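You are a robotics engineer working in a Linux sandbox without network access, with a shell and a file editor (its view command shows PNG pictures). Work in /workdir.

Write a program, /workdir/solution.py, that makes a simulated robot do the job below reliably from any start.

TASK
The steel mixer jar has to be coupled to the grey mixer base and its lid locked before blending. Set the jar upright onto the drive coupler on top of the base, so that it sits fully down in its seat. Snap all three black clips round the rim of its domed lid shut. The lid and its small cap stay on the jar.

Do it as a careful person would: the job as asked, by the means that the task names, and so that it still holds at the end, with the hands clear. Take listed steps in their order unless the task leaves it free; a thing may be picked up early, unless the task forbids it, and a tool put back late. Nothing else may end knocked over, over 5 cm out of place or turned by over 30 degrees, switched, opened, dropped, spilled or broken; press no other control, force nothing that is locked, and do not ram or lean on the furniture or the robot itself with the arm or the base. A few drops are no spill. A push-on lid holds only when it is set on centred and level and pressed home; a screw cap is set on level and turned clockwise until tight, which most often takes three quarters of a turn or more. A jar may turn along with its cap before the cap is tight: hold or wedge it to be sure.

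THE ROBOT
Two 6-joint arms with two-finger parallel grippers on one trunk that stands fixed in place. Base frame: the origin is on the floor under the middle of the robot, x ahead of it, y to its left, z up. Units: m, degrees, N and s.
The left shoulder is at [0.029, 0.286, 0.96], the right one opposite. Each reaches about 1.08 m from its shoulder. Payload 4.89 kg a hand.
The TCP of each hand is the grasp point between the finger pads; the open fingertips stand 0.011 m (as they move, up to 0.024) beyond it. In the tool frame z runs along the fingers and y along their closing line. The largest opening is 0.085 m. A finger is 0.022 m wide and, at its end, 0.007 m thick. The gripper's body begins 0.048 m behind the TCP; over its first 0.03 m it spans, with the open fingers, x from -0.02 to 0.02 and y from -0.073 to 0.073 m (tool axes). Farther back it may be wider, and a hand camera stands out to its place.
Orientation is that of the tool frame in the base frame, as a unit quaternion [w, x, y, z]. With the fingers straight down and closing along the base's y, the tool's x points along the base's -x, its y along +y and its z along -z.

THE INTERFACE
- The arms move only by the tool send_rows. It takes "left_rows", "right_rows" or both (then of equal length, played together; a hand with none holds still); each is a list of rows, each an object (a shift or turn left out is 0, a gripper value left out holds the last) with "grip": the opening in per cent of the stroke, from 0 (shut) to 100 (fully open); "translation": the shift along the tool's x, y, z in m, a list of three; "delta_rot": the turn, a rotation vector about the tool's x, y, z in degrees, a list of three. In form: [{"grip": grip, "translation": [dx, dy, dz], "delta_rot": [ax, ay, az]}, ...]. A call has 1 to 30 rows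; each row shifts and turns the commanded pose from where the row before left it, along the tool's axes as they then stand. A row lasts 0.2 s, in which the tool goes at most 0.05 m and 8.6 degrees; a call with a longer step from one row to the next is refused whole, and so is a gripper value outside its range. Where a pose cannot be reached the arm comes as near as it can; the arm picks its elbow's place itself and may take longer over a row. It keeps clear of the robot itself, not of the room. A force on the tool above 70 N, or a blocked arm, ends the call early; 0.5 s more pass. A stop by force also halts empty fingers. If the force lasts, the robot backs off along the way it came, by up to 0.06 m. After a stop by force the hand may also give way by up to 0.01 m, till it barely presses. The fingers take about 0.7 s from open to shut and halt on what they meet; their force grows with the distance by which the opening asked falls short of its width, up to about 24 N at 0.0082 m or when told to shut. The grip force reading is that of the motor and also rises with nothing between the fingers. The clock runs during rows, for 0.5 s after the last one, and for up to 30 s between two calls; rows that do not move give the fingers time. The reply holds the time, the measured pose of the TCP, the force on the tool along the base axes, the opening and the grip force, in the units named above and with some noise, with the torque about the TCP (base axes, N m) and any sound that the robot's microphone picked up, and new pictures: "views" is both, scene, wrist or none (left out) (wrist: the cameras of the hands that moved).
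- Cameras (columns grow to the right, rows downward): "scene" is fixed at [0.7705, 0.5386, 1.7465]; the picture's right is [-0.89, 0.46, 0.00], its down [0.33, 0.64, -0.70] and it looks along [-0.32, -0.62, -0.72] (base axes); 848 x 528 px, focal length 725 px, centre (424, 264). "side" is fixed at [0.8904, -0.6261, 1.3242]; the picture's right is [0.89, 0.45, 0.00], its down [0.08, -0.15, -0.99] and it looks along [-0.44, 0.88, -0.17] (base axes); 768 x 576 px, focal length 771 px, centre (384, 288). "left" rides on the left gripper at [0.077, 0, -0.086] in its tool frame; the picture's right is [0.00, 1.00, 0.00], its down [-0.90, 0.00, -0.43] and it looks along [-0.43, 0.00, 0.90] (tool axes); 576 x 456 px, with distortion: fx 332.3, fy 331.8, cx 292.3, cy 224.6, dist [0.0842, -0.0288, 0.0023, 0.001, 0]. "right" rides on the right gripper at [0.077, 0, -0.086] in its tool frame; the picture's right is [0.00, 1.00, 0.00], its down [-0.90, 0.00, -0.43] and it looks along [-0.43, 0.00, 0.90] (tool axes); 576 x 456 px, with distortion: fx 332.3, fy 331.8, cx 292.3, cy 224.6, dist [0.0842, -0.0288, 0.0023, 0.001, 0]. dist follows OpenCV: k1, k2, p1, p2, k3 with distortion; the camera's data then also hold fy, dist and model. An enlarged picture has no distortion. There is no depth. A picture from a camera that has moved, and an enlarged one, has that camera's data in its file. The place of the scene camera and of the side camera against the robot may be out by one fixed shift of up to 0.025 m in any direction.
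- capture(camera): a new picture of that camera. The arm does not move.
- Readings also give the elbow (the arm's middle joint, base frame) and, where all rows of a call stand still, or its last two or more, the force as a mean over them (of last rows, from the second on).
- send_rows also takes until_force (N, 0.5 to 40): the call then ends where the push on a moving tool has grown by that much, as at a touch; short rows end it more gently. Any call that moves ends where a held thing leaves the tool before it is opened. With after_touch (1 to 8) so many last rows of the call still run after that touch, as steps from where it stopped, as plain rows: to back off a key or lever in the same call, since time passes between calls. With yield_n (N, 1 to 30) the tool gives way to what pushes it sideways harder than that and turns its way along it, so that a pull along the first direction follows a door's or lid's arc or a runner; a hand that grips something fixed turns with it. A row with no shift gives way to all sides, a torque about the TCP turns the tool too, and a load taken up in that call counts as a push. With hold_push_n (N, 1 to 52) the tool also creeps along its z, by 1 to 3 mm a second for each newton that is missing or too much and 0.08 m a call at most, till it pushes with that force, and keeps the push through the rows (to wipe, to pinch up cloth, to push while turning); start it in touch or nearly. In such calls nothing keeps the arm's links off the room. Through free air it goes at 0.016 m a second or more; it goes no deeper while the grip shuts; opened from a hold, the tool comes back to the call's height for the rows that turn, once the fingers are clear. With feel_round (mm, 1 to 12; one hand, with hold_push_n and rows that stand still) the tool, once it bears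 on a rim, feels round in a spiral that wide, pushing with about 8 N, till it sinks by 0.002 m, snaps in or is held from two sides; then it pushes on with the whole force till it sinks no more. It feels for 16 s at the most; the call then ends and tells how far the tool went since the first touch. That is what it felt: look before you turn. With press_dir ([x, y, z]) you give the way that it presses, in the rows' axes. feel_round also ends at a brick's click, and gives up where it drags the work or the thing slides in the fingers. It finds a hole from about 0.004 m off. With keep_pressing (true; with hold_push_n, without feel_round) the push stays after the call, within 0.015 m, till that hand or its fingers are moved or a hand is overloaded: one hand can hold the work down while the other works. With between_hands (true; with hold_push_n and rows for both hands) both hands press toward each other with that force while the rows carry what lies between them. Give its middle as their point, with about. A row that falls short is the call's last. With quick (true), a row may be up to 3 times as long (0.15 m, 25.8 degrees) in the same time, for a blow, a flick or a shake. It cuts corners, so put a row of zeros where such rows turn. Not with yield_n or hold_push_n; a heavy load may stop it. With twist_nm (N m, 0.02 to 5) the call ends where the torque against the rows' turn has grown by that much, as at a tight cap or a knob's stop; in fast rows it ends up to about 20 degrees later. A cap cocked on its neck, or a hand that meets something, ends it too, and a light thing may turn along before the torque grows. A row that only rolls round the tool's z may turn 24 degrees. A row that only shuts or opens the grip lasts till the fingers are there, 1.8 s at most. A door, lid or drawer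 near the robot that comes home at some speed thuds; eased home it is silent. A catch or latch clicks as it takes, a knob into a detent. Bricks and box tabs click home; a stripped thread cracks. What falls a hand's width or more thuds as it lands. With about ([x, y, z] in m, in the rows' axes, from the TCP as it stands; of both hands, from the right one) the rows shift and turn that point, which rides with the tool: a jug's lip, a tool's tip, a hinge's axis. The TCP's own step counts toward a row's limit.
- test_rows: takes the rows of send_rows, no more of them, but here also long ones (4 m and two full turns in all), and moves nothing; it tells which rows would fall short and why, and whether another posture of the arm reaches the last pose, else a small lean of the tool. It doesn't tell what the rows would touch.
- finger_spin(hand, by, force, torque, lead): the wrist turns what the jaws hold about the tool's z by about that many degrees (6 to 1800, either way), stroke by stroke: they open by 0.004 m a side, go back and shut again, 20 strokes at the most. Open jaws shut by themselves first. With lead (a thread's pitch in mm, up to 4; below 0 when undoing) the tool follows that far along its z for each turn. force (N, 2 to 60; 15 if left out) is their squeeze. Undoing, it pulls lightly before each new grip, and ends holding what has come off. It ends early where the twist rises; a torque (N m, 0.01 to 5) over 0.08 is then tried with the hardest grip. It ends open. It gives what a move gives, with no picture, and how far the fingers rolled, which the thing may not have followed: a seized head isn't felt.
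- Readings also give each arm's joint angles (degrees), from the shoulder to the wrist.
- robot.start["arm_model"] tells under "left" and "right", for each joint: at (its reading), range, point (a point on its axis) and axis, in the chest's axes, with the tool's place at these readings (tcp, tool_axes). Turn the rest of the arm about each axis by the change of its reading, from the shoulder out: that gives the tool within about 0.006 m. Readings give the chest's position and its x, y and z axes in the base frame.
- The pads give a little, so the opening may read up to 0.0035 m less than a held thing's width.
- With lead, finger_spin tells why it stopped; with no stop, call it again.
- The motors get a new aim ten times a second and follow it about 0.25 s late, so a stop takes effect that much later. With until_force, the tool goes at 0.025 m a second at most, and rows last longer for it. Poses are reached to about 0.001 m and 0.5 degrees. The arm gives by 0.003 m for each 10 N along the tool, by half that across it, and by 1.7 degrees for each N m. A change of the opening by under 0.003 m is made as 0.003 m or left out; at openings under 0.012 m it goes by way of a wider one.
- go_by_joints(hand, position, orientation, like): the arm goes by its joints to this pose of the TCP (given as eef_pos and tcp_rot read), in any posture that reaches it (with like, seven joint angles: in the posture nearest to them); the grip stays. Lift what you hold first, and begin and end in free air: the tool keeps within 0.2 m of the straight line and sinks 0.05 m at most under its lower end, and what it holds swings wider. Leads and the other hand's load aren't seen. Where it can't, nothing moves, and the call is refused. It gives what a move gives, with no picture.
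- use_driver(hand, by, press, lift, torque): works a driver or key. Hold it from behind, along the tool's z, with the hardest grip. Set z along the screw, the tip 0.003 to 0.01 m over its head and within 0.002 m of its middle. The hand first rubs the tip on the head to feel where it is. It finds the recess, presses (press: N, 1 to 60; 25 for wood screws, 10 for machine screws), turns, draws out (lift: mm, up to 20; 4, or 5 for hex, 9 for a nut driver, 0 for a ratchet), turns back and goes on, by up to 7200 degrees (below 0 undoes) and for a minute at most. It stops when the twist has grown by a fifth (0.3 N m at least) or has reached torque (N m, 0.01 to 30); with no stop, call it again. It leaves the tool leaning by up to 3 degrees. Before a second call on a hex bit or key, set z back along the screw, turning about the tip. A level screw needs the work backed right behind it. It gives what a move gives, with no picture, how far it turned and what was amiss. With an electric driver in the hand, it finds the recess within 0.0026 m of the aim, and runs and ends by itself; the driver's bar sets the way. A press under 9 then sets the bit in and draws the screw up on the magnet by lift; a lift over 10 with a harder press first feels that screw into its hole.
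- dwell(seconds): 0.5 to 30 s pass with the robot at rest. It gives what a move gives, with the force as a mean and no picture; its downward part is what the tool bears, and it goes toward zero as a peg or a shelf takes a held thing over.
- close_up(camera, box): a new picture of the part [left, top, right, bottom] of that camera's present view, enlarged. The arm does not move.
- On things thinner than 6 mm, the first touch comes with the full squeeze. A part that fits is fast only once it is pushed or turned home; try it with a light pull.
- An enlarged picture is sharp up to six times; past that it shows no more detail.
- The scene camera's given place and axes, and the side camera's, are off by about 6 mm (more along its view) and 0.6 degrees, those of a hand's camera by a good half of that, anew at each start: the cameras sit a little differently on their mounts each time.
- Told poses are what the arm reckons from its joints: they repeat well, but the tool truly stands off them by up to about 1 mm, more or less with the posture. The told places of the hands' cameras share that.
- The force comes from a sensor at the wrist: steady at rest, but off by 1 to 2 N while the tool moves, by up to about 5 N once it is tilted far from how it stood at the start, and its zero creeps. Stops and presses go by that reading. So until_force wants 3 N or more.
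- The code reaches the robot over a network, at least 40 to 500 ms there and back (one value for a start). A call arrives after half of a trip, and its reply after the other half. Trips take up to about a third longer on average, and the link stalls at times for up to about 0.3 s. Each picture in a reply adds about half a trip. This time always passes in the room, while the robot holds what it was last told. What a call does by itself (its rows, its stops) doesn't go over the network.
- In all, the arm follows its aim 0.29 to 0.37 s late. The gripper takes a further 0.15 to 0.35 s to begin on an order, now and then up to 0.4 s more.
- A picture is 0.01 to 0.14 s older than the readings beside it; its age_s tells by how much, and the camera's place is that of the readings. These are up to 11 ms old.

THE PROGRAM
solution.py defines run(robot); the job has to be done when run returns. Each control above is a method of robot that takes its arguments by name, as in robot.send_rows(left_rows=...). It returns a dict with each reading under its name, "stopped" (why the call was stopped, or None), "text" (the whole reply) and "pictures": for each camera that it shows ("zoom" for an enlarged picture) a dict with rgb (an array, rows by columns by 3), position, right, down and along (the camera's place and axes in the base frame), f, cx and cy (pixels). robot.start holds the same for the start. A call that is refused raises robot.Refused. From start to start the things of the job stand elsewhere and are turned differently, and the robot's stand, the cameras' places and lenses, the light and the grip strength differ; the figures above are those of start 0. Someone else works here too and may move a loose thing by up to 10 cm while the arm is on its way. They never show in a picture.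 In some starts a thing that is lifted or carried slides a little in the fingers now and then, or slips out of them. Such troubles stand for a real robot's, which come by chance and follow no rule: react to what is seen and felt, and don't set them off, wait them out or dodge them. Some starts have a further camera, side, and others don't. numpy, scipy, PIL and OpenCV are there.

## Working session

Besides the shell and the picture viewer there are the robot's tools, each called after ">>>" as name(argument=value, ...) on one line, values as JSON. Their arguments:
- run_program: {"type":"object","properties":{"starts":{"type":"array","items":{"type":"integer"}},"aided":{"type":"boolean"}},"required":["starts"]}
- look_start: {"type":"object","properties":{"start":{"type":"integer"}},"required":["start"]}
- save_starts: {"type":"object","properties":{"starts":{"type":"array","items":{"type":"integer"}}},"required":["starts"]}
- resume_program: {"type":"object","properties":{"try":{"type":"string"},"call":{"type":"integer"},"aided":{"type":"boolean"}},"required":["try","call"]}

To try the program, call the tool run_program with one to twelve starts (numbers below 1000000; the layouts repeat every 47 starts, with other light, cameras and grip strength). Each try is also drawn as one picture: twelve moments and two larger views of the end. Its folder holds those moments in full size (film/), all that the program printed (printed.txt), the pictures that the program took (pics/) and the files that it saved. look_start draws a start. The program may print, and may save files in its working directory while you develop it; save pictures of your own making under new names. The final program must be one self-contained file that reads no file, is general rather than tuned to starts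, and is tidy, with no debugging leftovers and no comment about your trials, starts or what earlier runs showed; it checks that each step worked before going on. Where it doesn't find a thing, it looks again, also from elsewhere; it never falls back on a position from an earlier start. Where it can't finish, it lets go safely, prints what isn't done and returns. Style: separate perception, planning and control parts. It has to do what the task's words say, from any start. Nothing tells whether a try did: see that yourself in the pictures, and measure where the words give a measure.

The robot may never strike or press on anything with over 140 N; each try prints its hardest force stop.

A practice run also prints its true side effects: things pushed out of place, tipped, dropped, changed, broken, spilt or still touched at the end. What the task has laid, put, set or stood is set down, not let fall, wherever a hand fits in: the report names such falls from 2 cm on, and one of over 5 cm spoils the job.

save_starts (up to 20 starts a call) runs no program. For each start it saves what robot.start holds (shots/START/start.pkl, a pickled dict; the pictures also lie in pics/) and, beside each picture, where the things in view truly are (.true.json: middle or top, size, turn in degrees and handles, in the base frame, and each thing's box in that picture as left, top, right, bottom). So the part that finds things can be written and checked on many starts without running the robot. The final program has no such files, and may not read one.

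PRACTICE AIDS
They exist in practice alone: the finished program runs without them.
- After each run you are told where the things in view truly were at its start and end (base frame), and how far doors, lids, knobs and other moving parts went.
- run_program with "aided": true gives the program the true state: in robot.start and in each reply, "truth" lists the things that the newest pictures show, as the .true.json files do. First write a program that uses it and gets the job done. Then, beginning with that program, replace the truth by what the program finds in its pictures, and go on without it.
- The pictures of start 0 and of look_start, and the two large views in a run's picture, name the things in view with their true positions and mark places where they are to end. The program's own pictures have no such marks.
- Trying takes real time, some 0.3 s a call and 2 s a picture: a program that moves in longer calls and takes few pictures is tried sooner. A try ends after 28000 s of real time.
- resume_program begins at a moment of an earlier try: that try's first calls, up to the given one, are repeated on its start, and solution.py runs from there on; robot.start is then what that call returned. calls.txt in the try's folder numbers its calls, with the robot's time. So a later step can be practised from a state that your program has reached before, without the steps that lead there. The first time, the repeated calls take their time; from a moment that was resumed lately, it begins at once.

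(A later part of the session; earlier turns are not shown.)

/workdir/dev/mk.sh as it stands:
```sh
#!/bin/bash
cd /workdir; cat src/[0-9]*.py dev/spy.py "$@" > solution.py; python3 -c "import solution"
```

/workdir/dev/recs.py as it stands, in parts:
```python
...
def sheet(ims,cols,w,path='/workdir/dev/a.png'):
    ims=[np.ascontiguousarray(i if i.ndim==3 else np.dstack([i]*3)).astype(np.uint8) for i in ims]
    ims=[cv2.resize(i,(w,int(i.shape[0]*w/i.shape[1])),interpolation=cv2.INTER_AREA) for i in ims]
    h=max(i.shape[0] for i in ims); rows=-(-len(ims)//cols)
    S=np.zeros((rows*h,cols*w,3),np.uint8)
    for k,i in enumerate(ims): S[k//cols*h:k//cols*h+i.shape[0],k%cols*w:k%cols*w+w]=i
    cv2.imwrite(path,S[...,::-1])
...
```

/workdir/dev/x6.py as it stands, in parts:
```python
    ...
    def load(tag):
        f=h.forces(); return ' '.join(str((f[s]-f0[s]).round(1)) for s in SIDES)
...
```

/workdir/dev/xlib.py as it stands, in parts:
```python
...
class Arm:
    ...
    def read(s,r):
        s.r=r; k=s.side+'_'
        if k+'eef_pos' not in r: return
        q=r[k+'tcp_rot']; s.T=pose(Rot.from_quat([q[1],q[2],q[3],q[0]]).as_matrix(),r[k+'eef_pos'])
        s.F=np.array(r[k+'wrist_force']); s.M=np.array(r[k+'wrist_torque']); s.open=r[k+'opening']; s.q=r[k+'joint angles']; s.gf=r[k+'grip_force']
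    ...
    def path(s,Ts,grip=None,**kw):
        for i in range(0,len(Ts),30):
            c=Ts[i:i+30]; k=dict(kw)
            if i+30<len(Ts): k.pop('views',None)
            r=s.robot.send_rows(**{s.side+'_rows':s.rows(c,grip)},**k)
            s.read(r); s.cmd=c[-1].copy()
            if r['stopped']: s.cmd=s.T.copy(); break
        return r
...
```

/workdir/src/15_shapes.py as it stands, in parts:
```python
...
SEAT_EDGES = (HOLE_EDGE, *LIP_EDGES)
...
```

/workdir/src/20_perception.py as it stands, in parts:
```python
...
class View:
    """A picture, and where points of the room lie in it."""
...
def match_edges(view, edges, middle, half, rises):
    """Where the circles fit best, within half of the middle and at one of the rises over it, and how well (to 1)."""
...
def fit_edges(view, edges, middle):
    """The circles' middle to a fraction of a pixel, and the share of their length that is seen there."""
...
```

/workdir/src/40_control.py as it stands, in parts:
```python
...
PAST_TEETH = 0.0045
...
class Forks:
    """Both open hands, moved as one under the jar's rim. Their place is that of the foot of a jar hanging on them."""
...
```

>>> run_program(starts=[25,24,22,26,21])

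```text
start 25: the program ran to its end; ended at 230 s after 94 calls; force stops 0; side effects: none; picture: runs/025_start25/film.png
truly, at the start (base frame, m): steel mixer jar middle [0.447, 0.003, 0.986], turned -173.0 degrees; mixer jar seat top [0.75, 0.2, 1.08], turned -90.0 degrees; lid clip middle [0.539, -0.021, 1.094], turned to 95.0 degrees (shut 0.0, open 95.0); lid clip middle [0.444, 0.083, 1.094], turned to 95.0 degrees (shut 0.0, open 95.0); lid clip middle [0.403, -0.048, 1.094], turned to 95.0 degrees (shut 0.0, open 95.0); small feed cap middle [0.463, 0.005, 1.165], turned -173.0 degrees; domed lid middle [0.463, 0.005, 1.111], turned -173.0 degrees; overload reset button middle [0.695, 0.139, 1.032], slid to -0.0 (shut 0.0, open 0.003); drive coupler middle [0.75, 0.2, 1.075], turned to -0.0 degrees (shut 0.0, open 360.0); speed dial middle [0.662, 0.153, 0.97], turned to 0.0 degrees (shut 0.0, open 120.0); ramekin middle [0.655, -0.195, 0.923], turned -90.0 degrees; peeled garlic clove middle [0.653, -0.097, 0.912], turned -104.0 degrees; peeled garlic clove middle [0.647, -0.076, 0.912], turned -167.0 degrees; peeled garlic clove middle [0.668, -0.101, 0.913], turned -41.0 degrees; lemon juice jug middle [0.665, -0.355, 0.94], turned 110.0 degrees; mixer grinder middle [0.75, 0.2, 0.998], turned -90.0 degrees
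truly, at the end (base frame, m): steel mixer jar middle [0.734, 0.204, 1.166], turned 165.0 degrees; mixer jar seat top [0.75, 0.2, 1.08], turned -90.0 degrees; lid clip middle [0.809, 0.146, 1.259], turned to -0.0 degrees (shut 0.0, open 95.0); lid clip middle [0.762, 0.279, 1.259], turned to -0.0 degrees (shut 0.0, open 95.0); lid clip middle [0.673, 0.173, 1.259], turned to -0.0 degrees (shut 0.0, open 95.0)
truly, parts that move: lid clip turns from 0 (shut) to 95 (open) degrees: 95 at the start, 95 to 95 on the way, 95 at the end; lid clip turns from 0 (shut) to 95 (open) degrees: 95 at the start, 95 to 95 on the way, 95 at the end; lid clip turns from 0 (shut) to 95 (open) degrees: 95 at the start, 95 to 95 on the way, 95 at the end; overload reset button slides from 0 (shut) to 3 (open) mm: -0 at the start, -0 to -0 on the way, -0 at the end; drive coupler turns from 0 (shut) to 360 (open) degrees: -0 at the start, -0 to 51.4 on the way, 51 at the end; speed dial turns from 0 (shut) to 120 (open) degrees: 0 at the start, 0 to 0 on the way, 0 at the end; lid clip turns from 0 (shut) to 95 (open) degrees: 95 at the start, 95 to 95 on the way, 95 at the end; lid clip turns from 0 (shut) to 95 (open) degrees: 95 at the start, 95 to 95 on the way, 95 at the end
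FAULT ('lip', 0.013, 0.004); spot_seat 0.71; spot_jar [473.   11.5 900. ] None; calibrate [ 749.7  199.5 1081.3]; measure_jar 0.64 [462.4   4.3 900.8] -172.5; take_up 107.5 True 10.0; measure_jar 0.61 [ 742.9  206.2 1087.1] -180.0; take_up 110.0 True 10.4; lower 0.74; missed -46; lower 0.05; lower 0.06; lower 0.98; let_in True [-1.5  1.5]; measure_jar 0.65 [ 750.4  199.2 1080.8] 165.0; measure_jar 0.62 [ 749.   198.8 1080.8] 164.5; open_clips set();

start 24: the program ran to its end; ended at 415 s after 184 calls; force stops 0; side effects: none; picture: runs/025_start24/film.png
truly, at the start (base frame, m): steel mixer jar middle [0.442, 0.039, 0.986], turned 27.0 degrees; mixer jar seat top [0.7, 0.1, 1.08], turned -90.0 degrees; lid clip middle [0.348, 0.031, 1.094], turned to 95.0 degrees (shut 0.0, open 95.0); lid clip middle [0.472, -0.035, 1.094], turned to 95.0 degrees (shut 0.0, open 95.0); lid clip middle [0.466, 0.102, 1.094], turned to 95.0 degrees (shut 0.0, open 95.0); small feed cap middle [0.428, 0.032, 1.165], turned 27.0 degrees; domed lid middle [0.428, 0.032, 1.111], turned 27.0 degrees; overload reset button middle [0.645, 0.039, 1.032], slid to -0.0 (shut 0.0, open 0.003)
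truly, at the end (base frame, m): steel mixer jar middle [0.714, 0.105, 1.166], turned 25.0 degrees; mixer jar seat top [0.7, 0.1, 1.08], turned -90.0 degrees; lid clip middle [0.619, 0.1, 1.259], turned to -0.0 degrees (shut 0.0, open 95.0); lid clip middle [0.742, 0.03, 1.259], turned to -0.0 degrees (shut 0.0, open 95.0); lid clip middle [0.74, 0.168, 1.259], turned to -0.0 degrees (shut 0.0, open 95.0)
truly, parts that move: lid clip turns from 0 (shut) to 95 (open) degrees: 95 at the start, 95 to 95 on the way, 95 at the end; lid clip turns from 0 (shut) to 95 (open) degrees: 95 at the start, 95 to 95 on the way, 95 at the end; lid clip turns from 0 (shut) to 95 (open) degrees: 95 at the start, 95 to 95 on the way, 95 at the end; overload reset button slides from 0 (shut) to 3 (open) mm: -0 at the start, -0 to -0 on the way, -0 at the end; drive coupler turns from 0 (shut) to 360 (open) degrees: -0 at the start, -0.3 to 3.8 on the way, 1.7 at the end; speed dial turns from 0 (shut) to 120 (open) degrees: 0 at the start, 0 to 0 on the way, -0 at the end; lid clip turns from 0 (shut) to 95 (open) degrees: 95 at the start, 95 to 95 on the way, 95 at the end; lid clip turns from 0 (shut) to 95 (open) degrees: 95 at the start, 95 to 95 on the way, 95 at the end
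FAULT ('seat', 0.0, -0.02); spot_seat 0.71; spot_jar [439.5  34.4 900. ] None; calibrate [ 700.2  100.1 1082.2]; measure_jar 0.65 [428.6  32.  900.9] 27.0; take_up 95.0 True 10.1; lower 1.00; missed -63; lower 1.00; missed 108; lower 1.00; missed -24; lower 1.10; missed -13; lower 1.09; missed -34; lower 1.09; missed -14; lower 1.10; missed -51; lower 1.06; missed -34; lower 0.93; missed 66; lower 1.08; missed 158; lower 0.95; missed 146; lower 0.98; missed 26; lower 1.05; missed -62; lower 0.95; missed 143; lower 1.03; missed -88; lower 1.04; missed 169; let_in False [-12.   4.]; put_back ; spot_seat 0.71; calibrate [ 699.9  100.3 1083.1]; measure_jar 0.65 [426.9  32.5 901.6] 25.5; take_up 95.0 True 9.2; lower 0.00; lower -0.04; lower 1.08; let_in True [0. 0.]; measure_jar 0.68 [ 700.    98.6 1082. ] 25.0; measure_jar 0.65 [ 699.1   98.6 1082.2] 25.0; open_clips set();

start 22: the program ran to its end; ended at 236 s after 79 calls; force stops 0; side effects: none; picture: runs/025_start22/film.png
truly, at the start (base frame, m): steel mixer jar middle [0.508, 0.072, 0.986], turned 8.0 degrees; mixer jar seat top [0.75, 0.15, 1.08], turned -90.0 degrees; lid clip middle [0.416, 0.094, 1.094], turned to 95.0 degrees (shut 0.0, open 95.0); lid clip middle [0.513, -0.008, 1.094], turned to 95.0 degrees (shut 0.0, open 95.0); lid clip middle [0.551, 0.125, 1.094], turned to 95.0 degrees (shut 0.0, open 95.0); small feed cap middle [0.492, 0.07, 1.165], turned 8.0 degrees; domed lid middle [0.492, 0.07, 1.111], turned 8.0 degrees
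truly, at the end (base frame, m): steel mixer jar middle [0.766, 0.154, 1.166], turned 11.0 degrees; mixer jar seat top [0.75, 0.15, 1.08], turned -90.0 degrees; lid clip middle [0.672, 0.172, 1.259], turned to -0.0 degrees (shut 0.0, open 95.0); lid clip middle [0.774, 0.074, 1.259], turned to -0.0 degrees (shut 0.0, open 95.0); lid clip middle [0.807, 0.208, 1.259], turned to -0.0 degrees (shut 0.0, open 95.0)
truly, parts that move: lid clip turns from 0 (shut) to 95 (open) degrees: 95 at the start, 95 to 95 on the way, 95 at the end; lid clip turns from 0 (shut) to 95 (open) degrees: 95 at the start, 95 to 95 on the way, 95 at the end; lid clip turns from 0 (shut) to 95 (open) degrees: 95 at the start, 95 to 95 on the way, 95 at the end; drive coupler turns from 0 (shut) to 360 (open) degrees: -0 at the start, -11.6 to -0 on the way, -11.6 at the end; overload reset button slides from 0 (shut) to 3 (open) mm: -0 at the start, -0 to -0 on the way, -0 at the end; speed dial turns from 0 (shut) to 120 (open) degrees: 0 at the start, 0 to 0 on the way, -0 at the end; lid clip turns from 0 (shut) to 95 (open) degrees: 95 at the start, 95 to 95 on the way, 95 at the end; lid clip turns from 0 (shut) to 95 (open) degrees: 95 at the start, 95 to 95 on the way, 95 at the end
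FAULT ('jar', 1, 0.0, -0.012); spot_seat 0.70; spot_jar [485.5  73.5 900. ] None; calibrate [ 749.8  149.6 1080.6]; measure_jar 0.72 [491.5  70.  900.3] 8.0; BIASED;    ! send_rows 72.2 stopped in row 1 (left hand): the force on the tool changed by as much as was asked; the commanded pose now lies on the row's line, as far along as the tool got None
take_up 90.0 False None; put_back ; measure_jar 0.70 [492.   66.8 900.1] 7.5; take_up 92.5 True 10.1; lower 0.10; lower 0.08; lower 1.03; let_in True [0. 0.]; measure_jar 0.68 [ 750.1  149.7 1080.1] 9.0; measure_jar 0.66 [ 750.6  150.5 1080.3] 10.0; open_clips set();

start 26: the program ran to its end; ended at 258 s after 105 calls; force stops 0; side effects: none; picture: runs/025_start26/film.png
truly, at the start (base frame, m): steel mixer jar middle [0.398, -0.011, 0.986], turned 128.0 degrees; mixer jar seat top [0.7, 0.2, 1.08], turned -90.0 degrees; lid clip middle [0.425, -0.101, 1.094], turned to 95.0 degrees (shut 0.0, open 95.0); lid clip middle [0.465, 0.033, 1.094], turned to 95.0 degrees (shut 0.0, open 95.0); lid clip middle [0.331, 0.001, 1.094], turned to 95.0 degrees (shut 0.0, open 95.0); small feed cap middle [0.408, -0.023, 1.165], turned 128.0 degrees; domed lid middle [0.408, -0.023, 1.111], turned 128.0 degrees; overload reset button middle [0.646, 0.139, 1.032], slid to -0.0 (shut 0.0, open 0.003); speed dial middle [0.612, 0.153, 0.97], turned to 0.0 degrees (shut 0.0, open 120.0); drive coupler middle [0.7, 0.2, 1.075], turned to -0.0 degrees (shut 0.0, open 360.0); ramekin middle [0.605, -0.195, 0.923], turned -90.0 degrees; lemon juice jug middle [0.615, -0.355, 0.94], turned 110.0 degrees; oil bottle cap middle [0.72, -0.465, 1.113], turned -80.0 degrees; peeled garlic clove middle [0.603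, -0.098, 0.912], turned -104.0 degrees; peeled garlic clove middle [0.597, -0.076, 0.912], turned -167.0 degrees; peeled garlic clove middle [0.618, -0.101, 0.913], turned -41.0 degrees
truly, at the end (base frame, m): steel mixer jar middle [0.684, 0.203, 1.166], turned 161.0 degrees; mixer jar seat top [0.7, 0.2, 1.08], turned -90.0 degrees; lid clip middle [0.757, 0.142, 1.259], turned to -0.0 degrees (shut 0.0, open 95.0); lid clip middle [0.716, 0.277, 1.259], turned to -0.0 degrees (shut 0.0, open 95.0); lid clip middle [0.622, 0.176, 1.259], turned to -0.0 degrees (shut 0.0, open 95.0)
truly, parts that move: lid clip turns from 0 (shut) to 95 (open) degrees: 95 at the start, 95 to 95 on the way, 95 at the end; lid clip turns from 0 (shut) to 95 (open) degrees: 95 at the start, 95 to 95 on the way, 95 at the end; lid clip turns from 0 (shut) to 95 (open) degrees: 95 at the start, 95 to 95 on the way, 95 at the end; overload reset button slides from 0 (shut) to 3 (open) mm: -0 at the start, -0 to -0 on the way, -0 at the end; speed dial turns from 0 (shut) to 120 (open) degrees: 0 at the start, 0 to 0 on the way, 0 at the end; drive coupler turns from 0 (shut) to 360 (open) degrees: -0 at the start, -5.3 to -0 on the way, -1.3 at the end; top drawer slides from 0 (shut) to 475 (open) mm: 0 at the start, 0 to 0 on the way, 0 at the end; lid clip turns from 0 (shut) to 95 (open) degrees: 95 at the start, 95 to 95 on the way, 95 at the end
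FAULT ('jar', 1, 0.03, 0.03); spot_seat 0.71; spot_jar [416.5  -5.2 900. ] None; calibrate [ 700.   199.2 1079.8]; measure_jar 0.69 [407.2 -23.6 899.7] 128.0; BIASED; jar_in_place NO 0.34 [-31. -28.   0.]; turn_jar left 35; measure_jar 0.67 [407.4 -23.5 899.6] 127.5; measure_jar 0.67 [407.6 -23.7 899.6] 128.0; turn_jar left 35; measure_jar 0.70 [406.3 -26.5 900. ] 162.0; take_up 95.0 True 10.0; lower 0.77; missed -38; lower 1.11; missed 167; lower 0.98; missed 58; lower 0.10; lower 0.16; lower 0.97; let_in True [-1.  -0.5]; measure_jar 0.66 [ 699.2  197.5 1079.5] 161.5; measure_jar 0.66 [ 699.9  197.1 1079.3] 161.5; open_clips set();

start 21: the program ran to its end; ended at 268 s after 92 calls; force stops 0; side effects: none; picture: runs/025_start21/film.png
truly, at the start (base frame, m): steel mixer jar middle [0.53, -0.25, 0.986], turned -163.0 degrees; mixer jar seat top [0.8, 0.15, 1.08], turned -90.0 degrees; lid clip middle [0.624, -0.258, 1.094], turned to 95.0 degrees (shut 0.0, open 95.0); lid clip middle [0.513, -0.171, 1.094], turned to 95.0 degrees (shut 0.0, open 95.0); lid clip middle [0.495, -0.308, 1.094], turned to 95.0 degrees (shut 0.0, open 95.0); small feed cap middle [0.545, -0.245, 1.165], turned -163.0 degrees; domed lid middle [0.545, -0.245, 1.111], turned -163.0 degrees; overload reset button middle [0.746, 0.089, 1.032], slid to -0.0 (shut 0.0, open 0.003); speed dial middle [0.712, 0.103, 0.97], turned to 0.0 degrees (shut 0.0, open 120.0)
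truly, at the end (base frame, m): steel mixer jar middle [0.785, 0.154, 1.166], turned 162.0 degrees; mixer jar seat top [0.8, 0.15, 1.08], turned -90.0 degrees; lid clip middle [0.858, 0.093, 1.259], turned to -0.0 degrees (shut 0.0, open 95.0); lid clip middle [0.816, 0.228, 1.259], turned to -0.0 degrees (shut 0.0, open 95.0); lid clip middle [0.723, 0.126, 1.259], turned to -0.0 degrees (shut 0.0, open 95.0)
truly, parts that move: lid clip turns from 0 (shut) to 95 (open) degrees: 95 at the start, 95 to 95 on the way, 95 at the end; lid clip turns from 0 (shut) to 95 (open) degrees: 95 at the start, 95 to 95 on the way, 95 at the end; lid clip turns from 0 (shut) to 95 (open) degrees: 95 at the start, 95 to 95 on the way, 95 at the end; overload reset button slides from 0 (shut) to 3 (open) mm: -0 at the start, -0 to -0 on the way, -0 at the end; speed dial turns from 0 (shut) to 120 (open) degrees: 0 at the start, 0 to 0 on the way, 0 at the end; drive coupler turns from 0 (shut) to 360 (open) degrees: -0 at the start, -0 to 7.4 on the way, 7.4 at the end; lid clip turns from 0 (shut) to 95 (open) degrees: 95 at the start, 95 to 95 on the way, 95 at the end; lid clip turns from 0 (shut) to 95 (open) degrees: 95 at the start, 95 to 95 on the way, 95 at the end
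FAULT ('jar', 2, -0.014, 0.0); spot_seat 0.64; spot_jar [ 524.2 -239.   900. ] None; calibrate [ 800.2  150.1 1080.8]; measure_jar 0.66 [ 545.1 -244.9  899.8] -164.0; turn_jar right -25; measure_jar 0.70 [ 545.5 -242.9  900.1] 171.5; BIASED; jar_in_place NO 0.45 [13.  1.  0.]; jar_in_place NO 0.32 [17.  1.  4.]; measure_jar 0.68 [ 545.7 -242.9  900.2] 171.5; take_up 105.0 True 9.6; lower -0.06; lower -0.05; lower 0.96; let_in True [0. 0.]; measure_jar 0.70 [ 801.   150.3 1080.7] 161.5; measure_jar 0.71 [ 800.5  149.1 1080.5] 161.5; open_clips set();
```

```bash
cd /workdir; grep -ho "calibrate \[[^]]*\]" runs/01[6-8]*/printed.txt | awk '{gsub(/[][]/," "); printf "%.1f ", $4-1080}'; echo
cat > dev/f2.py <<'E'

_lo=Forks.lower
def _lower(s,foot,hanging):
    z=G['seatz']
    if abs(foot[2]-z-PAST_TEETH)<1e-6 and G.setdefault('np',0)<3:
        G['np']+=1; out=[]
        for h in np.arange(8.5,-2.1,-1.5):
            r=_lo(s,np.append(foot[:2],z+h/1000),hanging); out.append('%.1f:%.1f'%(h,r[0]))
            if r[0]>0.85: break
        print('CURVE',' '.join(out),end='; ')
    return _lo(s,foot,hanging)
Forks.lower=_lower
_li=Forks.let_in
def _let(s,seat,tw):
    G['seatz']=seat[2]; return _li(s,seat,tw)
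Forks.let_in=_let
E
bash dev/mk.sh dev/f2.py
```

```text
0.7 -0.4 1.5 0.9 -0.9 0.6 1.4 1.1 -0.1 0.7 0.9 1.0 0.6 0.4 2.3 1.3 -0.4 -0.1 0.0 -0.4 
```

>>> run_program(starts=[24,29,4701,9403,14105,23507,47009,94011])

```text
start 24: the program ran to its end; ended at 210 s after 81 calls; force stops 0; side effects: none; picture: runs/026_start24/film.png
truly, at the start (base frame, m): steel mixer jar middle [0.442, 0.039, 0.986], turned 27.0 degrees; mixer jar seat top [0.7, 0.1, 1.08], turned -90.0 degrees; lid clip middle [0.348, 0.031, 1.094], turned to 95.0 degrees (shut 0.0, open 95.0); lid clip middle [0.472, -0.035, 1.094], turned to 95.0 degrees (shut 0.0, open 95.0); lid clip middle [0.466, 0.102, 1.094], turned to 95.0 degrees (shut 0.0, open 95.0); small feed cap middle [0.428, 0.032, 1.165], turned 27.0 degrees; domed lid middle [0.428, 0.032, 1.111], turned 27.0 degrees; overload reset button middle [0.645, 0.039, 1.032], slid to -0.0 (shut 0.0, open 0.003)
truly, at the end (base frame, m): steel mixer jar middle [0.714, 0.106, 1.166], turned 26.0 degrees; mixer jar seat top [0.7, 0.1, 1.08], turned -90.0 degrees; lid clip middle [0.619, 0.099, 1.259], turned to -0.0 degrees (shut 0.0, open 95.0); lid clip middle [0.744, 0.032, 1.259], turned to -0.0 degrees (shut 0.0, open 95.0); lid clip middle [0.739, 0.169, 1.259], turned to -0.0 degrees (shut 0.0, open 95.0)
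truly, parts that move: lid clip turns from 0 (shut) to 95 (open) degrees: 95 at the start, 95 to 95 on the way, 95 at the end; lid clip turns from 0 (shut) to 95 (open) degrees: 95 at the start, 95 to 95 on the way, 95 at the end; lid clip turns from 0 (shut) to 95 (open) degrees: 95 at the start, 95 to 95 on the way, 95 at the end; overload reset button slides from 0 (shut) to 3 (open) mm: -0 at the start, -0 to -0 on the way, -0 at the end; drive coupler turns from 0 (shut) to 360 (open) degrees: -0 at the start, -0.4 to 26.3 on the way, 26.3 at the end; speed dial turns from 0 (shut) to 120 (open) degrees: 0 at the start, 0 to 0 on the way, -0 at the end; lid clip turns from 0 (shut) to 95 (open) degrees: 95 at the start, 95 to 95 on the way, 95 at the end; lid clip turns from 0 (shut) to 95 (open) degrees: 95 at the start, 95 to 95 on the way, 95 at the end
spot_seat 0.71; spot_jar [439.5  34.4 900. ] None; calibrate [ 700.2  100.2 1082.1]; measure_jar 0.65 [428.1  32.  900.8] 27.0; take_up 95.0 True 10.8; CURVE 8.5:0.0 7.0:0.1 5.5:0.0 4.0:-0.0 2.5:0.1 1.0:0.1 -0.5:0.7 -2.0:0.8; let_in True [0. 0.]; measure_jar 0.69 [ 700.5   98.5 1081.2] 26.5; measure_jar 0.66 [ 699.7   99.  1081.5] 26.5; open_clips set();

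start 29: the program ran to its end; ended at 213 s after 93 calls; force stops 0; side effects: none; picture: runs/026_start29/film.png
truly, at the start (base frame, m): steel mixer jar middle [0.453, -0.05, 0.986], turned 60.0 degrees; mixer jar seat top [0.75, 0.15, 1.08], turned -90.0 degrees; lid clip middle [0.378, -0.109, 1.094], turned to 95.0 degrees (shut 0.0, open 95.0); lid clip middle [0.518, -0.096, 1.094], turned to 95.0 degrees (shut 0.0, open 95.0); lid clip middle [0.439, 0.016, 1.094], turned to 95.0 degrees (shut 0.0, open 95.0); small feed cap middle [0.445, -0.064, 1.165], turned 60.0 degrees; domed lid middle [0.445, -0.064, 1.111], turned 60.0 degrees; overload reset button middle [0.696, 0.089, 1.032], slid to -0.0 (shut 0.0, open 0.003); speed dial middle [0.662, 0.103, 0.97], turned to 0.0 degrees (shut 0.0, open 120.0); drive coupler middle [0.75, 0.15, 1.075], turned to -0.0 degrees (shut 0.0, open 360.0)
truly, at the end (base frame, m): steel mixer jar middle [0.762, 0.16, 1.166], turned 36.0 degrees; mixer jar seat top [0.75, 0.15, 1.08], turned -90.0 degrees; lid clip middle [0.67, 0.137, 1.259], turned to -0.0 degrees (shut 0.0, open 95.0); lid clip middle [0.804, 0.092, 1.259], turned to -0.0 degrees (shut 0.0, open 95.0); lid clip middle [0.776, 0.227, 1.259], turned to -0.0 degrees (shut 0.0, open 95.0)
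truly, parts that move: lid clip turns from 0 (shut) to 95 (open) degrees: 95 at the start, 95 to 95 on the way, 95 at the end; lid clip turns from 0 (shut) to 95 (open) degrees: 95 at the start, 95 to 95 on the way, 95 at the end; lid clip turns from 0 (shut) to 95 (open) degrees: 95 at the start, 95 to 95 on the way, 95 at the end; overload reset button slides from 0 (shut) to 3 (open) mm: -0 at the start, -0 to -0 on the way, -0 at the end; speed dial turns from 0 (shut) to 120 (open) degrees: 0 at the start, 0 to 0 on the way, 0 at the end; drive coupler turns from 0 (shut) to 360 (open) degrees: -0 at the start, -0 to 4.2 on the way, 4.2 at the end; lid clip turns from 0 (shut) to 95 (open) degrees: 95 at the start, 95 to 95 on the way, 95 at the end; lid clip turns from 0 (shut) to 95 (open) degrees: 95 at the start, 95 to 95 on the way, 95 at the end
spot_seat 0.65; spot_jar [439.6 -61.1 900. ] None; calibrate [ 750.1  150.9 1079.9]; measure_jar 0.66 [445.4 -63.4 899.7] 60.0; turn_jar left -20; measure_jar 0.65 [446.8 -64.3 899.6] 41.5; take_up 102.5 True 10.4; CURVE 8.5:0.0 7.0:-0.0 5.5:0.0 4.0:0.0 2.5:0.0 1.0:0.7 -0.5:0.9; let_in True [0. 0.]; measure_jar 0.70 [ 750.7  150.  1079.9] 36.5; measure_jar 0.71 [ 750.   151.6 1079.4] 36.5; open_clips set();

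start 4701: the program ran to its end; ended at 267 s after 133 calls; force stops 0; side effects: none; picture: runs/026_start4701/film.png
truly, at the start (base frame, m): steel mixer jar middle [0.392, -0.097, 0.986], turned -159.0 degrees; mixer jar seat top [0.7, 0.15, 1.08], turned -90.0 degrees; lid clip middle [0.487, -0.099, 1.094], turned to 95.0 degrees (shut 0.0, open 95.0); lid clip middle [0.37, -0.02, 1.094], turned to 95.0 degrees (shut 0.0, open 95.0); lid clip middle [0.361, -0.157, 1.094], turned to 95.0 degrees (shut 0.0, open 95.0); small feed cap middle [0.407, -0.091, 1.165], turned -159.0 degrees; domed lid middle [0.407, -0.091, 1.111], turned -159.0 degrees; overload reset button middle [0.646, 0.089, 1.032], slid to -0.0 (shut 0.0, open 0.003); drive coupler middle [0.7, 0.15, 1.075], turned to -0.0 degrees (shut 0.0, open 360.0); speed dial middle [0.612, 0.103, 0.97], turned to 0.0 degrees (shut 0.0, open 120.0); mixer grinder middle [0.7, 0.15, 0.998], turned -90.0 degrees
truly, at the end (base frame, m): steel mixer jar middle [0.684, 0.15, 1.166], turned -180.0 degrees; mixer jar seat top [0.7, 0.15, 1.08], turned -90.0 degrees; lid clip middle [0.773, 0.116, 1.259], turned to -0.0 degrees (shut 0.0, open 95.0); lid clip middle [0.69, 0.23, 1.259], turned to 0.1 degrees (shut 0.0, open 95.0); lid clip middle [0.634, 0.104, 1.259], turned to -0.0 degrees (shut 0.0, open 95.0)
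truly, parts that move: lid clip turns from 0 (shut) to 95 (open) degrees: 95 at the start, 95 to 95 on the way, 95 at the end; lid clip turns from 0 (shut) to 95 (open) degrees: 95 at the start, 95 to 95 on the way, 95 at the end; lid clip turns from 0 (shut) to 95 (open) degrees: 95 at the start, 95 to 95 on the way, 95 at the end; overload reset button slides from 0 (shut) to 3 (open) mm: -0 at the start, -0 to -0 on the way, -0 at the end; drive coupler turns from 0 (shut) to 360 (open) degrees: -0 at the start, -0 to 20.9 on the way, 16.7 at the end; speed dial turns from 0 (shut) to 120 (open) degrees: 0 at the start, 0 to 0 on the way, 0 at the end; top drawer slides from 0 (shut) to 475 (open) mm: 0 at the start, 0 to 0 on the way, 0 at the end; lid clip turns from 0 (shut) to 95 (open) degrees: 95 at the start, 95 to 95 on the way, 95 at the end
spot_seat 0.70; spot_jar [420.3 -94.6 900. ] None; calibrate [ 699.5  149.5 1080.5]; measure_jar 0.67 [406.1 -91.2 900.2] -159.5; take_up 112.5 True 9.4; CURVE 8.5:0.2 7.0:0.9; ratchet ; CURVE 8.5:-0.0 7.0:0.0 5.5:-0.0 4.0:-0.1 2.5:-0.0 1.0:0.7 -0.5:0.9; let_in True [0. 0.]; measure_jar 0.68 [ 700.9  148.6 1080.6] -172.0; take_up 102.5 True 9.8; CURVE 8.5:-0.0 7.0:-0.0 5.5:-0.0 4.0:-0.0 2.5:0.0 1.0:0.7 -0.5:0.9; let_in True [0. 0.]; measure_jar 0.68 [ 700.4  150.8 1080.1] -179.5; measure_jar 0.66 [ 699.9  149.6 1080. ] -179.5; open_clips set();

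start 9403: the program ran to its end; ended at 183 s after 75 calls; force stops 0; side effects: none; picture: runs/026_start9403/film.png
truly, at the start (base frame, m): steel mixer jar middle [0.378, 0.145, 0.986], turned 11.0 degrees; mixer jar seat top [0.7, 0.15, 1.08], turned -90.0 degrees; lid clip middle [0.284, 0.162, 1.094], turned to 95.0 degrees (shut 0.0, open 95.0); lid clip middle [0.387, 0.066, 1.094], turned to 95.0 degrees (shut 0.0, open 95.0); lid clip middle [0.418, 0.199, 1.094], turned to 95.0 degrees (shut 0.0, open 95.0); small feed cap middle [0.362, 0.142, 1.165], turned 11.0 degrees; domed lid middle [0.362, 0.142, 1.111], turned 11.0 degrees; drive coupler middle [0.7, 0.15, 1.075], turned to -0.0 degrees (shut 0.0, open 360.0)
truly, at the end (base frame, m): steel mixer jar middle [0.717, 0.154, 1.166], turned 14.0 degrees; mixer jar seat top [0.7, 0.15, 1.08], turned -90.0 degrees; lid clip middle [0.623, 0.167, 1.259], turned to -0.0 degrees (shut 0.0, open 95.0); lid clip middle [0.73, 0.075, 1.259], turned to 0.1 degrees (shut 0.0, open 95.0); lid clip middle [0.755, 0.211, 1.259], turned to -0.0 degrees (shut 0.0, open 95.0)
truly, parts that move: lid clip turns from 0 (shut) to 95 (open) degrees: 95 at the start, 95 to 95 on the way, 95 at the end; lid clip turns from 0 (shut) to 95 (open) degrees: 95 at the start, 95 to 95 on the way, 95 at the end; lid clip turns from 0 (shut) to 95 (open) degrees: 95 at the start, 95 to 95 on the way, 95 at the end; drive coupler turns from 0 (shut) to 360 (open) degrees: -0 at the start, -14.9 to -0 on the way, -5 at the end; overload reset button slides from 0 (shut) to 3 (open) mm: -0 at the start, -0 to -0 on the way, -0 at the end; speed dial turns from 0 (shut) to 120 (open) degrees: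 0 at the start, 0 to 0 on the way, 0 at the end; lid clip turns from 0 (shut) to 95 (open) degrees: 95 at the start, 95 to 95 on the way, 95 at the end; lid clip turns from 0 (shut) to 95 (open) degrees: 95 at the start, 95 to 95 on the way, 95 at the end
spot_seat 0.69; spot_jar [380.  136.8 900. ] None; calibrate [ 700.   148.2 1079. ]; measure_jar 0.67 [360.9 140.8 897.4] 11.5; take_up 92.5 True 9.7; CURVE 8.5:-0.0 7.0:0.0 5.5:0.0 4.0:0.0 2.5:0.7 1.0:1.0; let_in True [0. 0.]; measure_jar 0.68 [ 702.8  148.1 1078.1] 14.0; measure_jar 0.64 [ 702.6  148.  1078. ] 14.0; open_clips set();

start 14105: the program ran to its end; ended at 286 s after 119 calls; force stops 0; side effects: none; picture: runs/026_start14105/film.png
truly, at the start (base frame, m): steel mixer jar middle [0.475, -0.256, 0.986], turned -76.0 degrees; mixer jar seat top [0.8, 0.15, 1.08], turned -90.0 degrees; lid clip middle [0.487, -0.162, 1.094], turned to 95.0 degrees (shut 0.0, open 95.0); lid clip middle [0.396, -0.269, 1.094], turned to 95.0 degrees (shut 0.0, open 95.0); lid clip middle [0.531, -0.293, 1.094], turned to 95.0 degrees (shut 0.0, open 95.0); small feed cap middle [0.471, -0.24, 1.165], turned -76.0 degrees; domed lid middle [0.471, -0.24, 1.111], turned -76.0 degrees
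truly, at the end (base frame, m): steel mixer jar middle [0.814, 0.152, 1.166], turned 7.0 degrees; mixer jar seat top [0.8, 0.15, 1.08], turned -90.0 degrees; lid clip middle [0.722, 0.176, 1.259], turned to -0.0 degrees (shut 0.0, open 95.0); lid clip middle [0.817, 0.071, 1.259], turned to -0.0 degrees (shut 0.0, open 95.0); lid clip middle [0.859, 0.203, 1.259], turned to -0.0 degrees (shut 0.0, open 95.0)
truly, parts that move: lid clip turns from 0 (shut) to 95 (open) degrees: 95 at the start, 95 to 95 on the way, 95 at the end; lid clip turns from 0 (shut) to 95 (open) degrees: 95 at the start, 95 to 95 on the way, 95 at the end; lid clip turns from 0 (shut) to 95 (open) degrees: 95 at the start, 95 to 95 on the way, 95 at the end; drive coupler turns from 0 (shut) to 360 (open) degrees: -0 at the start, -38.7 to -0 on the way, -38.7 at the end; overload reset button slides from 0 (shut) to 3 (open) mm: -0 at the start, -0 to -0 on the way, -0 at the end; speed dial turns from 0 (shut) to 120 (open) degrees: 0 at the start, 0 to 0 on the way, -0 at the end; lid clip turns from 0 (shut) to 95 (open) degrees: 95 at the start, 95 to 95 on the way, 95 at the end; lid clip turns from 0 (shut) to 95 (open) degrees: 95 at the start, 95 to 95 on the way, 95 at the end
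spot_seat 0.62; spot_jar [ 466.6 -246.6  900. ] None; calibrate [ 799.7  150.2 1080.5]; measure_jar 0.65 [ 470.7 -239.4  899.7] -75.5; turn_jar right 65; measure_jar 0.64 [ 472.3 -235.8  900. ] -11.5; take_up 87.5 True 9.0; missed -131; missed 12; CURVE 8.5:-0.0 7.0:0.8 5.5:1.0; ratchet ; CURVE 8.5:-0.1 7.0:0.0 5.5:0.0 4.0:-0.0 2.5:-0.0 1.0:0.6 -0.5:1.0; let_in True [-0.5  1.5]; measure_jar 0.69 [ 798.8  149.7 1080. ] 6.0; measure_jar 0.65 [ 798.4  150.  1080.2] 6.5; open_clips set();

start 23507: the program ran to its end; ended at 217 s after 92 calls; force stops 0; side effects: none; picture: runs/026_start23507/film.png
truly, at the start (base frame, m): steel mixer jar middle [0.483, -0.122, 0.986], turned 108.0 degrees; mixer jar seat top [0.8, 0.2, 1.08], turned -90.0 degrees; lid clip middle [0.477, -0.216, 1.094], turned to 95.0 degrees (shut 0.0, open 95.0); lid clip middle [0.561, -0.103, 1.094], turned to 95.0 degrees (shut 0.0, open 95.0); lid clip middle [0.424, -0.089, 1.094], turned to 95.0 degrees (shut 0.0, open 95.0); small feed cap middle [0.488, -0.137, 1.165], turned 108.0 degrees; domed lid middle [0.488, -0.137, 1.111], turned 108.0 degrees; overload reset button middle [0.745, 0.139, 1.032], slid to -0.0 (shut 0.0, open 0.003)
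truly, at the end (base frame, m): steel mixer jar middle [0.784, 0.207, 1.166], turned 155.0 degrees; mixer jar seat top [0.8, 0.2, 1.08], turned -90.0 degrees; lid clip middle [0.849, 0.137, 1.259], turned to -0.0 degrees (shut 0.0, open 95.0); lid clip middle [0.825, 0.276, 1.259], turned to -0.0 degrees (shut 0.0, open 95.0); lid clip middle [0.72, 0.187, 1.259], turned to 0.0 degrees (shut 0.0, open 95.0)
truly, parts that move: lid clip turns from 0 (shut) to 95 (open) degrees: 95 at the start, 95 to 95 on the way, 95 at the end; lid clip turns from 0 (shut) to 95 (open) degrees: 95 at the start, 95 to 95 on the way, 95 at the end; lid clip turns from 0 (shut) to 95 (open) degrees: 95 at the start, 95 to 95 on the way, 95 at the end; overload reset button slides from 0 (shut) to 3 (open) mm: -0 at the start, -0 to -0 on the way, -0 at the end; drive coupler turns from 0 (shut) to 360 (open) degrees: -0 at the start, -0 to 11.5 on the way, 11.5 at the end; speed dial turns from 0 (shut) to 120 (open) degrees: 0 at the start, 0 to 0 on the way, -0 at the end; top drawer slides from 0 (shut) to 475 (open) mm: 0 at the start, 0 to 0 on the way, 0 at the end; lid clip turns from 0 (shut) to 95 (open) degrees: 95 at the start, 95 to 95 on the way, 95 at the end
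spot_seat 0.73; spot_jar [ 493.5 -144.1  900. ] None; measure_seat NONE; calibrate [ 799.5  200.3 1079.4]; measure_jar 0.66 [ 486.8 -136.6  898.9] 107.5; turn_jar left 40; measure_jar 0.69 [ 485.4 -137.9  898.8] 146.0; take_up 85.0 True 9.9; CURVE 8.5:-0.0 7.0:-0.0 5.5:-0.1 4.0:-0.0 2.5:0.1 1.0:0.9; let_in True [0. 0.]; measure_jar 0.69 [ 799.1  198.5 1079.3] 155.5; measure_jar 0.70 [ 798.8  199.5 1079.1] 154.5; open_clips set();

start 47009: the program ran to its end; ended at 258 s after 103 calls; force stops 0; side effects: none; picture: runs/026_start47009/film.png
truly, at the start (base frame, m): steel mixer jar middle [0.464, 0.025, 0.986], turned -93.0 degrees; mixer jar seat top [0.75, 0.15, 1.08], turned -90.0 degrees; lid clip middle [0.503, 0.111, 1.094], turned to 95.0 degrees (shut 0.0, open 95.0); lid clip middle [0.385, 0.035, 1.094], turned to 95.0 degrees (shut 0.0, open 95.0); lid clip middle [0.507, -0.027, 1.094], turned to 95.0 degrees (shut 0.0, open 95.0); small feed cap middle [0.465, 0.041, 1.165], turned -93.0 degrees; domed lid middle [0.465, 0.041, 1.111], turned -93.0 degrees; overload reset button middle [0.696, 0.089, 1.032], slid to -0.0 (shut 0.0, open 0.003); drive coupler middle [0.75, 0.15, 1.075], turned to -0.0 degrees (shut 0.0, open 360.0); speed dial middle [0.662, 0.103, 0.97], turned to 0.0 degrees (shut 0.0, open 120.0); mixer grinder middle [0.75, 0.15, 0.998], turned -90.0 degrees
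truly, at the end (base frame, m): steel mixer jar middle [0.766, 0.15, 1.166], turned 0.0 degrees; mixer jar seat top [0.75, 0.15, 1.08], turned -90.0 degrees; lid clip middle [0.678, 0.185, 1.259], turned to -0.0 degrees (shut 0.0, open 95.0); lid clip middle [0.759, 0.07, 1.259], turned to 0.1 degrees (shut 0.0, open 95.0); lid clip middle [0.816, 0.196, 1.259], turned to -0.0 degrees (shut 0.0, open 95.0)
truly, parts that move: lid clip turns from 0 (shut) to 95 (open) degrees: 95 at the start, 95 to 95 on the way, 95 at the end; lid clip turns from 0 (shut) to 95 (open) degrees: 95 at the start, 95 to 95 on the way, 95 at the end; lid clip turns from 0 (shut) to 95 (open) degrees: 95 at the start, 95 to 95 on the way, 95 at the end; overload reset button slides from 0 (shut) to 3 (open) mm: -0 at the start, -0 to -0 on the way, -0 at the end; drive coupler turns from 0 (shut) to 360 (open) degrees: -0 at the start, -2.6 to 43.4 on the way, 23.5 at the end; speed dial turns from 0 (shut) to 120 (open) degrees: 0 at the start, 0 to 0 on the way, -0 at the end; lid clip turns from 0 (shut) to 95 (open) degrees: 95 at the start, 95 to 95 on the way, 95 at the end; lid clip turns from 0 (shut) to 95 (open) degrees: 95 at the start, 95 to 95 on the way, 95 at the end
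spot_seat 0.56; spot_jar [465.8  22.  900. ] None; calibrate [ 750.4  149.8 1080.2]; measure_jar 0.64 [465.6  41.  899.7] -93.0; turn_jar right 80; measure_jar 0.65 [466.6  42.9 899.8] -14.5; take_up 90.0 True 10.3; CURVE 8.5:0.9; ratchet ; CURVE 8.5:0.0 7.0:-0.0 5.5:0.0 4.0:0.0 2.5:0.0 1.0:0.7 -0.5:0.9; let_in True [0. 0.]; measure_jar 0.63 [ 750.4  148.3 1079.8] -0.5; measure_jar 0.60 [ 750.5  149.7 1079.8] 0.0; open_clips set();

start 94011: the program ran to its end; ended at 218 s after 93 calls; force stops 0; side effects: none; picture: runs/026_start94011/film.png
truly, at the start (base frame, m): steel mixer jar middle [0.432, -0.165, 0.986], turned 114.0 degrees; mixer jar seat top [0.7, 0.15, 1.08], turned -90.0 degrees; lid clip middle [0.437, -0.259, 1.094], turned to 95.0 degrees (shut 0.0, open 95.0); lid clip middle [0.508, -0.138, 1.094], turned to 95.0 degrees (shut 0.0, open 95.0); lid clip middle [0.37, -0.138, 1.094], turned to 95.0 degrees (shut 0.0, open 95.0); small feed cap middle [0.439, -0.179, 1.165], turned 114.0 degrees; domed lid middle [0.439, -0.179, 1.111], turned 114.0 degrees; overload reset button middle [0.646, 0.089, 1.032], slid to -0.0 (shut 0.0, open 0.003); speed dial middle [0.612, 0.103, 0.97], turned to 0.0 degrees (shut 0.0, open 120.0); drive coupler middle [0.7, 0.15, 1.075], turned to -0.0 degrees (shut 0.0, open 360.0); small glass middle [0.615, -0.025, 0.931], turned -90.0 degrees; mixer grinder middle [0.7, 0.15, 0.998], turned -90.0 degrees
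truly, at the end (base frame, m): steel mixer jar middle [0.684, 0.157, 1.166], turned 158.0 degrees; mixer jar seat top [0.7, 0.15, 1.08], turned -90.0 degrees; lid clip middle [0.752, 0.091, 1.259], turned to -0.0 degrees (shut 0.0, open 95.0); lid clip middle [0.721, 0.228, 1.259], turned to -0.0 degrees (shut 0.0, open 95.0); lid clip middle [0.62, 0.134, 1.259], turned to -0.0 degrees (shut 0.0, open 95.0)
truly, parts that move: lid clip turns from 0 (shut) to 95 (open) degrees: 95 at the start, 95 to 95 on the way, 95 at the end; lid clip turns from 0 (shut) to 95 (open) degrees: 95 at the start, 95 to 95 on the way, 95 at the end; lid clip turns from 0 (shut) to 95 (open) degrees: 95 at the start, 95 to 95 on the way, 95 at the end; overload reset button slides from 0 (shut) to 3 (open) mm: -0 at the start, -0 to -0 on the way, -0 at the end; speed dial turns from 0 (shut) to 120 (open) degrees: 0 at the start, 0 to 0 on the way, -0 at the end; drive coupler turns from 0 (shut) to 360 (open) degrees: -0 at the start, -0 to 8.5 on the way, 5 at the end; lid clip turns from 0 (shut) to 95 (open) degrees: 95 at the start, 95 to 95 on the way, 95 at the end; lid clip turns from 0 (shut) to 95 (open) degrees: 95 at the start, 95 to 95 on the way, 95 at the end
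spot_seat 0.69; spot_jar [ 421.2 -172.   900. ] None; calibrate [ 700.3  150.8 1081. ]; measure_jar 0.62 [ 439.5 -178.7  900.4] 113.5; turn_jar left 40; measure_jar 0.73 [ 438.5 -180.3  900.5] 151.5; take_up 90.0 True 10.5; CURVE 8.5:0.0 7.0:0.0 5.5:-0.0 4.0:0.0 2.5:0.0 1.0:0.6 -0.5:0.9; let_in True [0. 0.]; measure_jar 0.66 [ 699.6  150.3 1080.5] 157.0; measure_jar 0.65 [ 699.1  151.8 1080.8] 157.0; open_clips set();
```

```bash
cd /workdir/dev; cat > t24.py <<'E'
from recs import *
import re
rows=[];ims=[]
for d in sorted(glob.glob('/workdir/runs/0*')):
    n=os.path.basename(d)
    if int(n[:3]) not in (16,17,18,26) or not os.path.exists(d+'/rec.pkl'): continue
    seat=np.array(re.search(r'calibrate \[([^\]]*)\]',open(d+'/printed.txt').read()).group(1).split(),float)/1000
    R=[r for r in pickle.load(open(d+'/rec.pkl','rb')) if r['tag']=='seat']
    out=[]
    for r in R:
        v=View(r['picture'],r['pose']); s,m=match_edges(v,SEAT_EDGES,seat,0.05,np.linspace(-0.04,0.04,21)); s2,sh=fit_edges(v,SEAT_EDGES,s)
        out.append('%.2f/%.2f'%(m,sh)); rows.append((m,sh))
        if m<0.5 or sh<0.56: ims.append(np.array(r['picture']['rgb'])); out[-1]+='*'+str(((s2-seat)*1000).round(1))
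    print(n,*out)
print(np.percentile(rows,[0,2,10,50],axis=0))
sheet(ims,4,400)
E
python3 t24.py
```

```text
016_start10 0.81/0.81 0.70/0.96 0.77/0.92 0.79/0.71
016_start11 0.80/0.88 0.72/0.95 0.69/0.83 0.75/0.84
016_start12 0.79/0.84 0.70/0.98 0.73/0.93 0.80/0.74
016_start13 0.82/0.86 0.75/0.92 0.78/0.90 0.79/0.77
017_start14 0.78/0.87 0.66/0.91 0.72/0.95 0.71/0.84
017_start15 0.80/0.81 0.68/0.89 0.75/0.89 0.74/0.69
017_start16 0.75/0.78 0.71/0.95 0.80/0.88 0.77/0.70
017_start17 0.77/0.98 0.64/0.72 0.72/0.92 0.72/0.82
017_start18 0.81/0.91 0.70/0.94 0.78/1.00 0.77/0.78
017_start19 0.76/0.89 0.76/0.99 0.73/0.96 0.80/0.73
018_start20 0.77/0.77 0.72/0.97 0.72/0.95 0.78/0.70
018_start21 0.79/0.89 0.73/0.94 0.75/0.95 0.77/0.75
018_start22 0.80/0.85 0.68/0.99 0.78/0.98 0.74/0.82
018_start23 0.74/0.79 0.72/0.98 0.71/0.86 0.73/0.70
018_start24 0.79/0.86 0.75/0.99 0.72/0.81 0.76/0.71
018_start25 0.79/0.86 0.74/1.00 0.80/0.96 0.80/0.82
018_start26 0.80/0.93 0.69/0.94 0.73/0.98 0.75/0.83
018_start27 0.82/0.90 0.76/1.00 0.80/0.99 0.75/0.84
018_start28 0.74/0.86 0.74/0.99 0.73/0.98 0.77/0.76
018_start29 0.81/0.92 0.71/0.97 0.78/0.94 0.75/0.84
026_start14105 0.71/0.72 0.65/0.78 0.75/0.87 0.78/0.71
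026_start23507 0.76/0.91 0.62/0.63 0.68/0.82 0.73/0.77
026_start24 0.79/0.86 0.72/0.99 0.72/0.81 0.76/0.70
026_start29 0.78/0.88 0.74/0.98 0.76/0.95 0.74/0.84
026_start47009 0.79/0.95 0.76/1.00 0.76/1.00 0.79/0.82
026_start4701 0.82/0.86 0.69/0.99 0.76/0.98 0.76/0.80
026_start94011 0.76/0.94 0.69/0.95 0.74/0.95 0.74/0.82
026_start9403 0.81/0.83 0.73/0.97 0.77/0.82 0.78/0.66
[[0.6233 0.6315]
 [0.651  0.6895]
 [0.6953 0.7211]
 [0.7547 0.8815]]Traceback (most recent call last):
  File "/workdir/dev/t24.py", line 16, in <module>
    sheet(ims,4,400)
    ~~~~~^^^^^^^^^^^
  File "/workdir/dev/recs.py", line 18, in sheet
    h=max(i.shape[0] for i in ims); rows=-(-len(ims)//cols)
ValueError: max() iterable argument is empty
```

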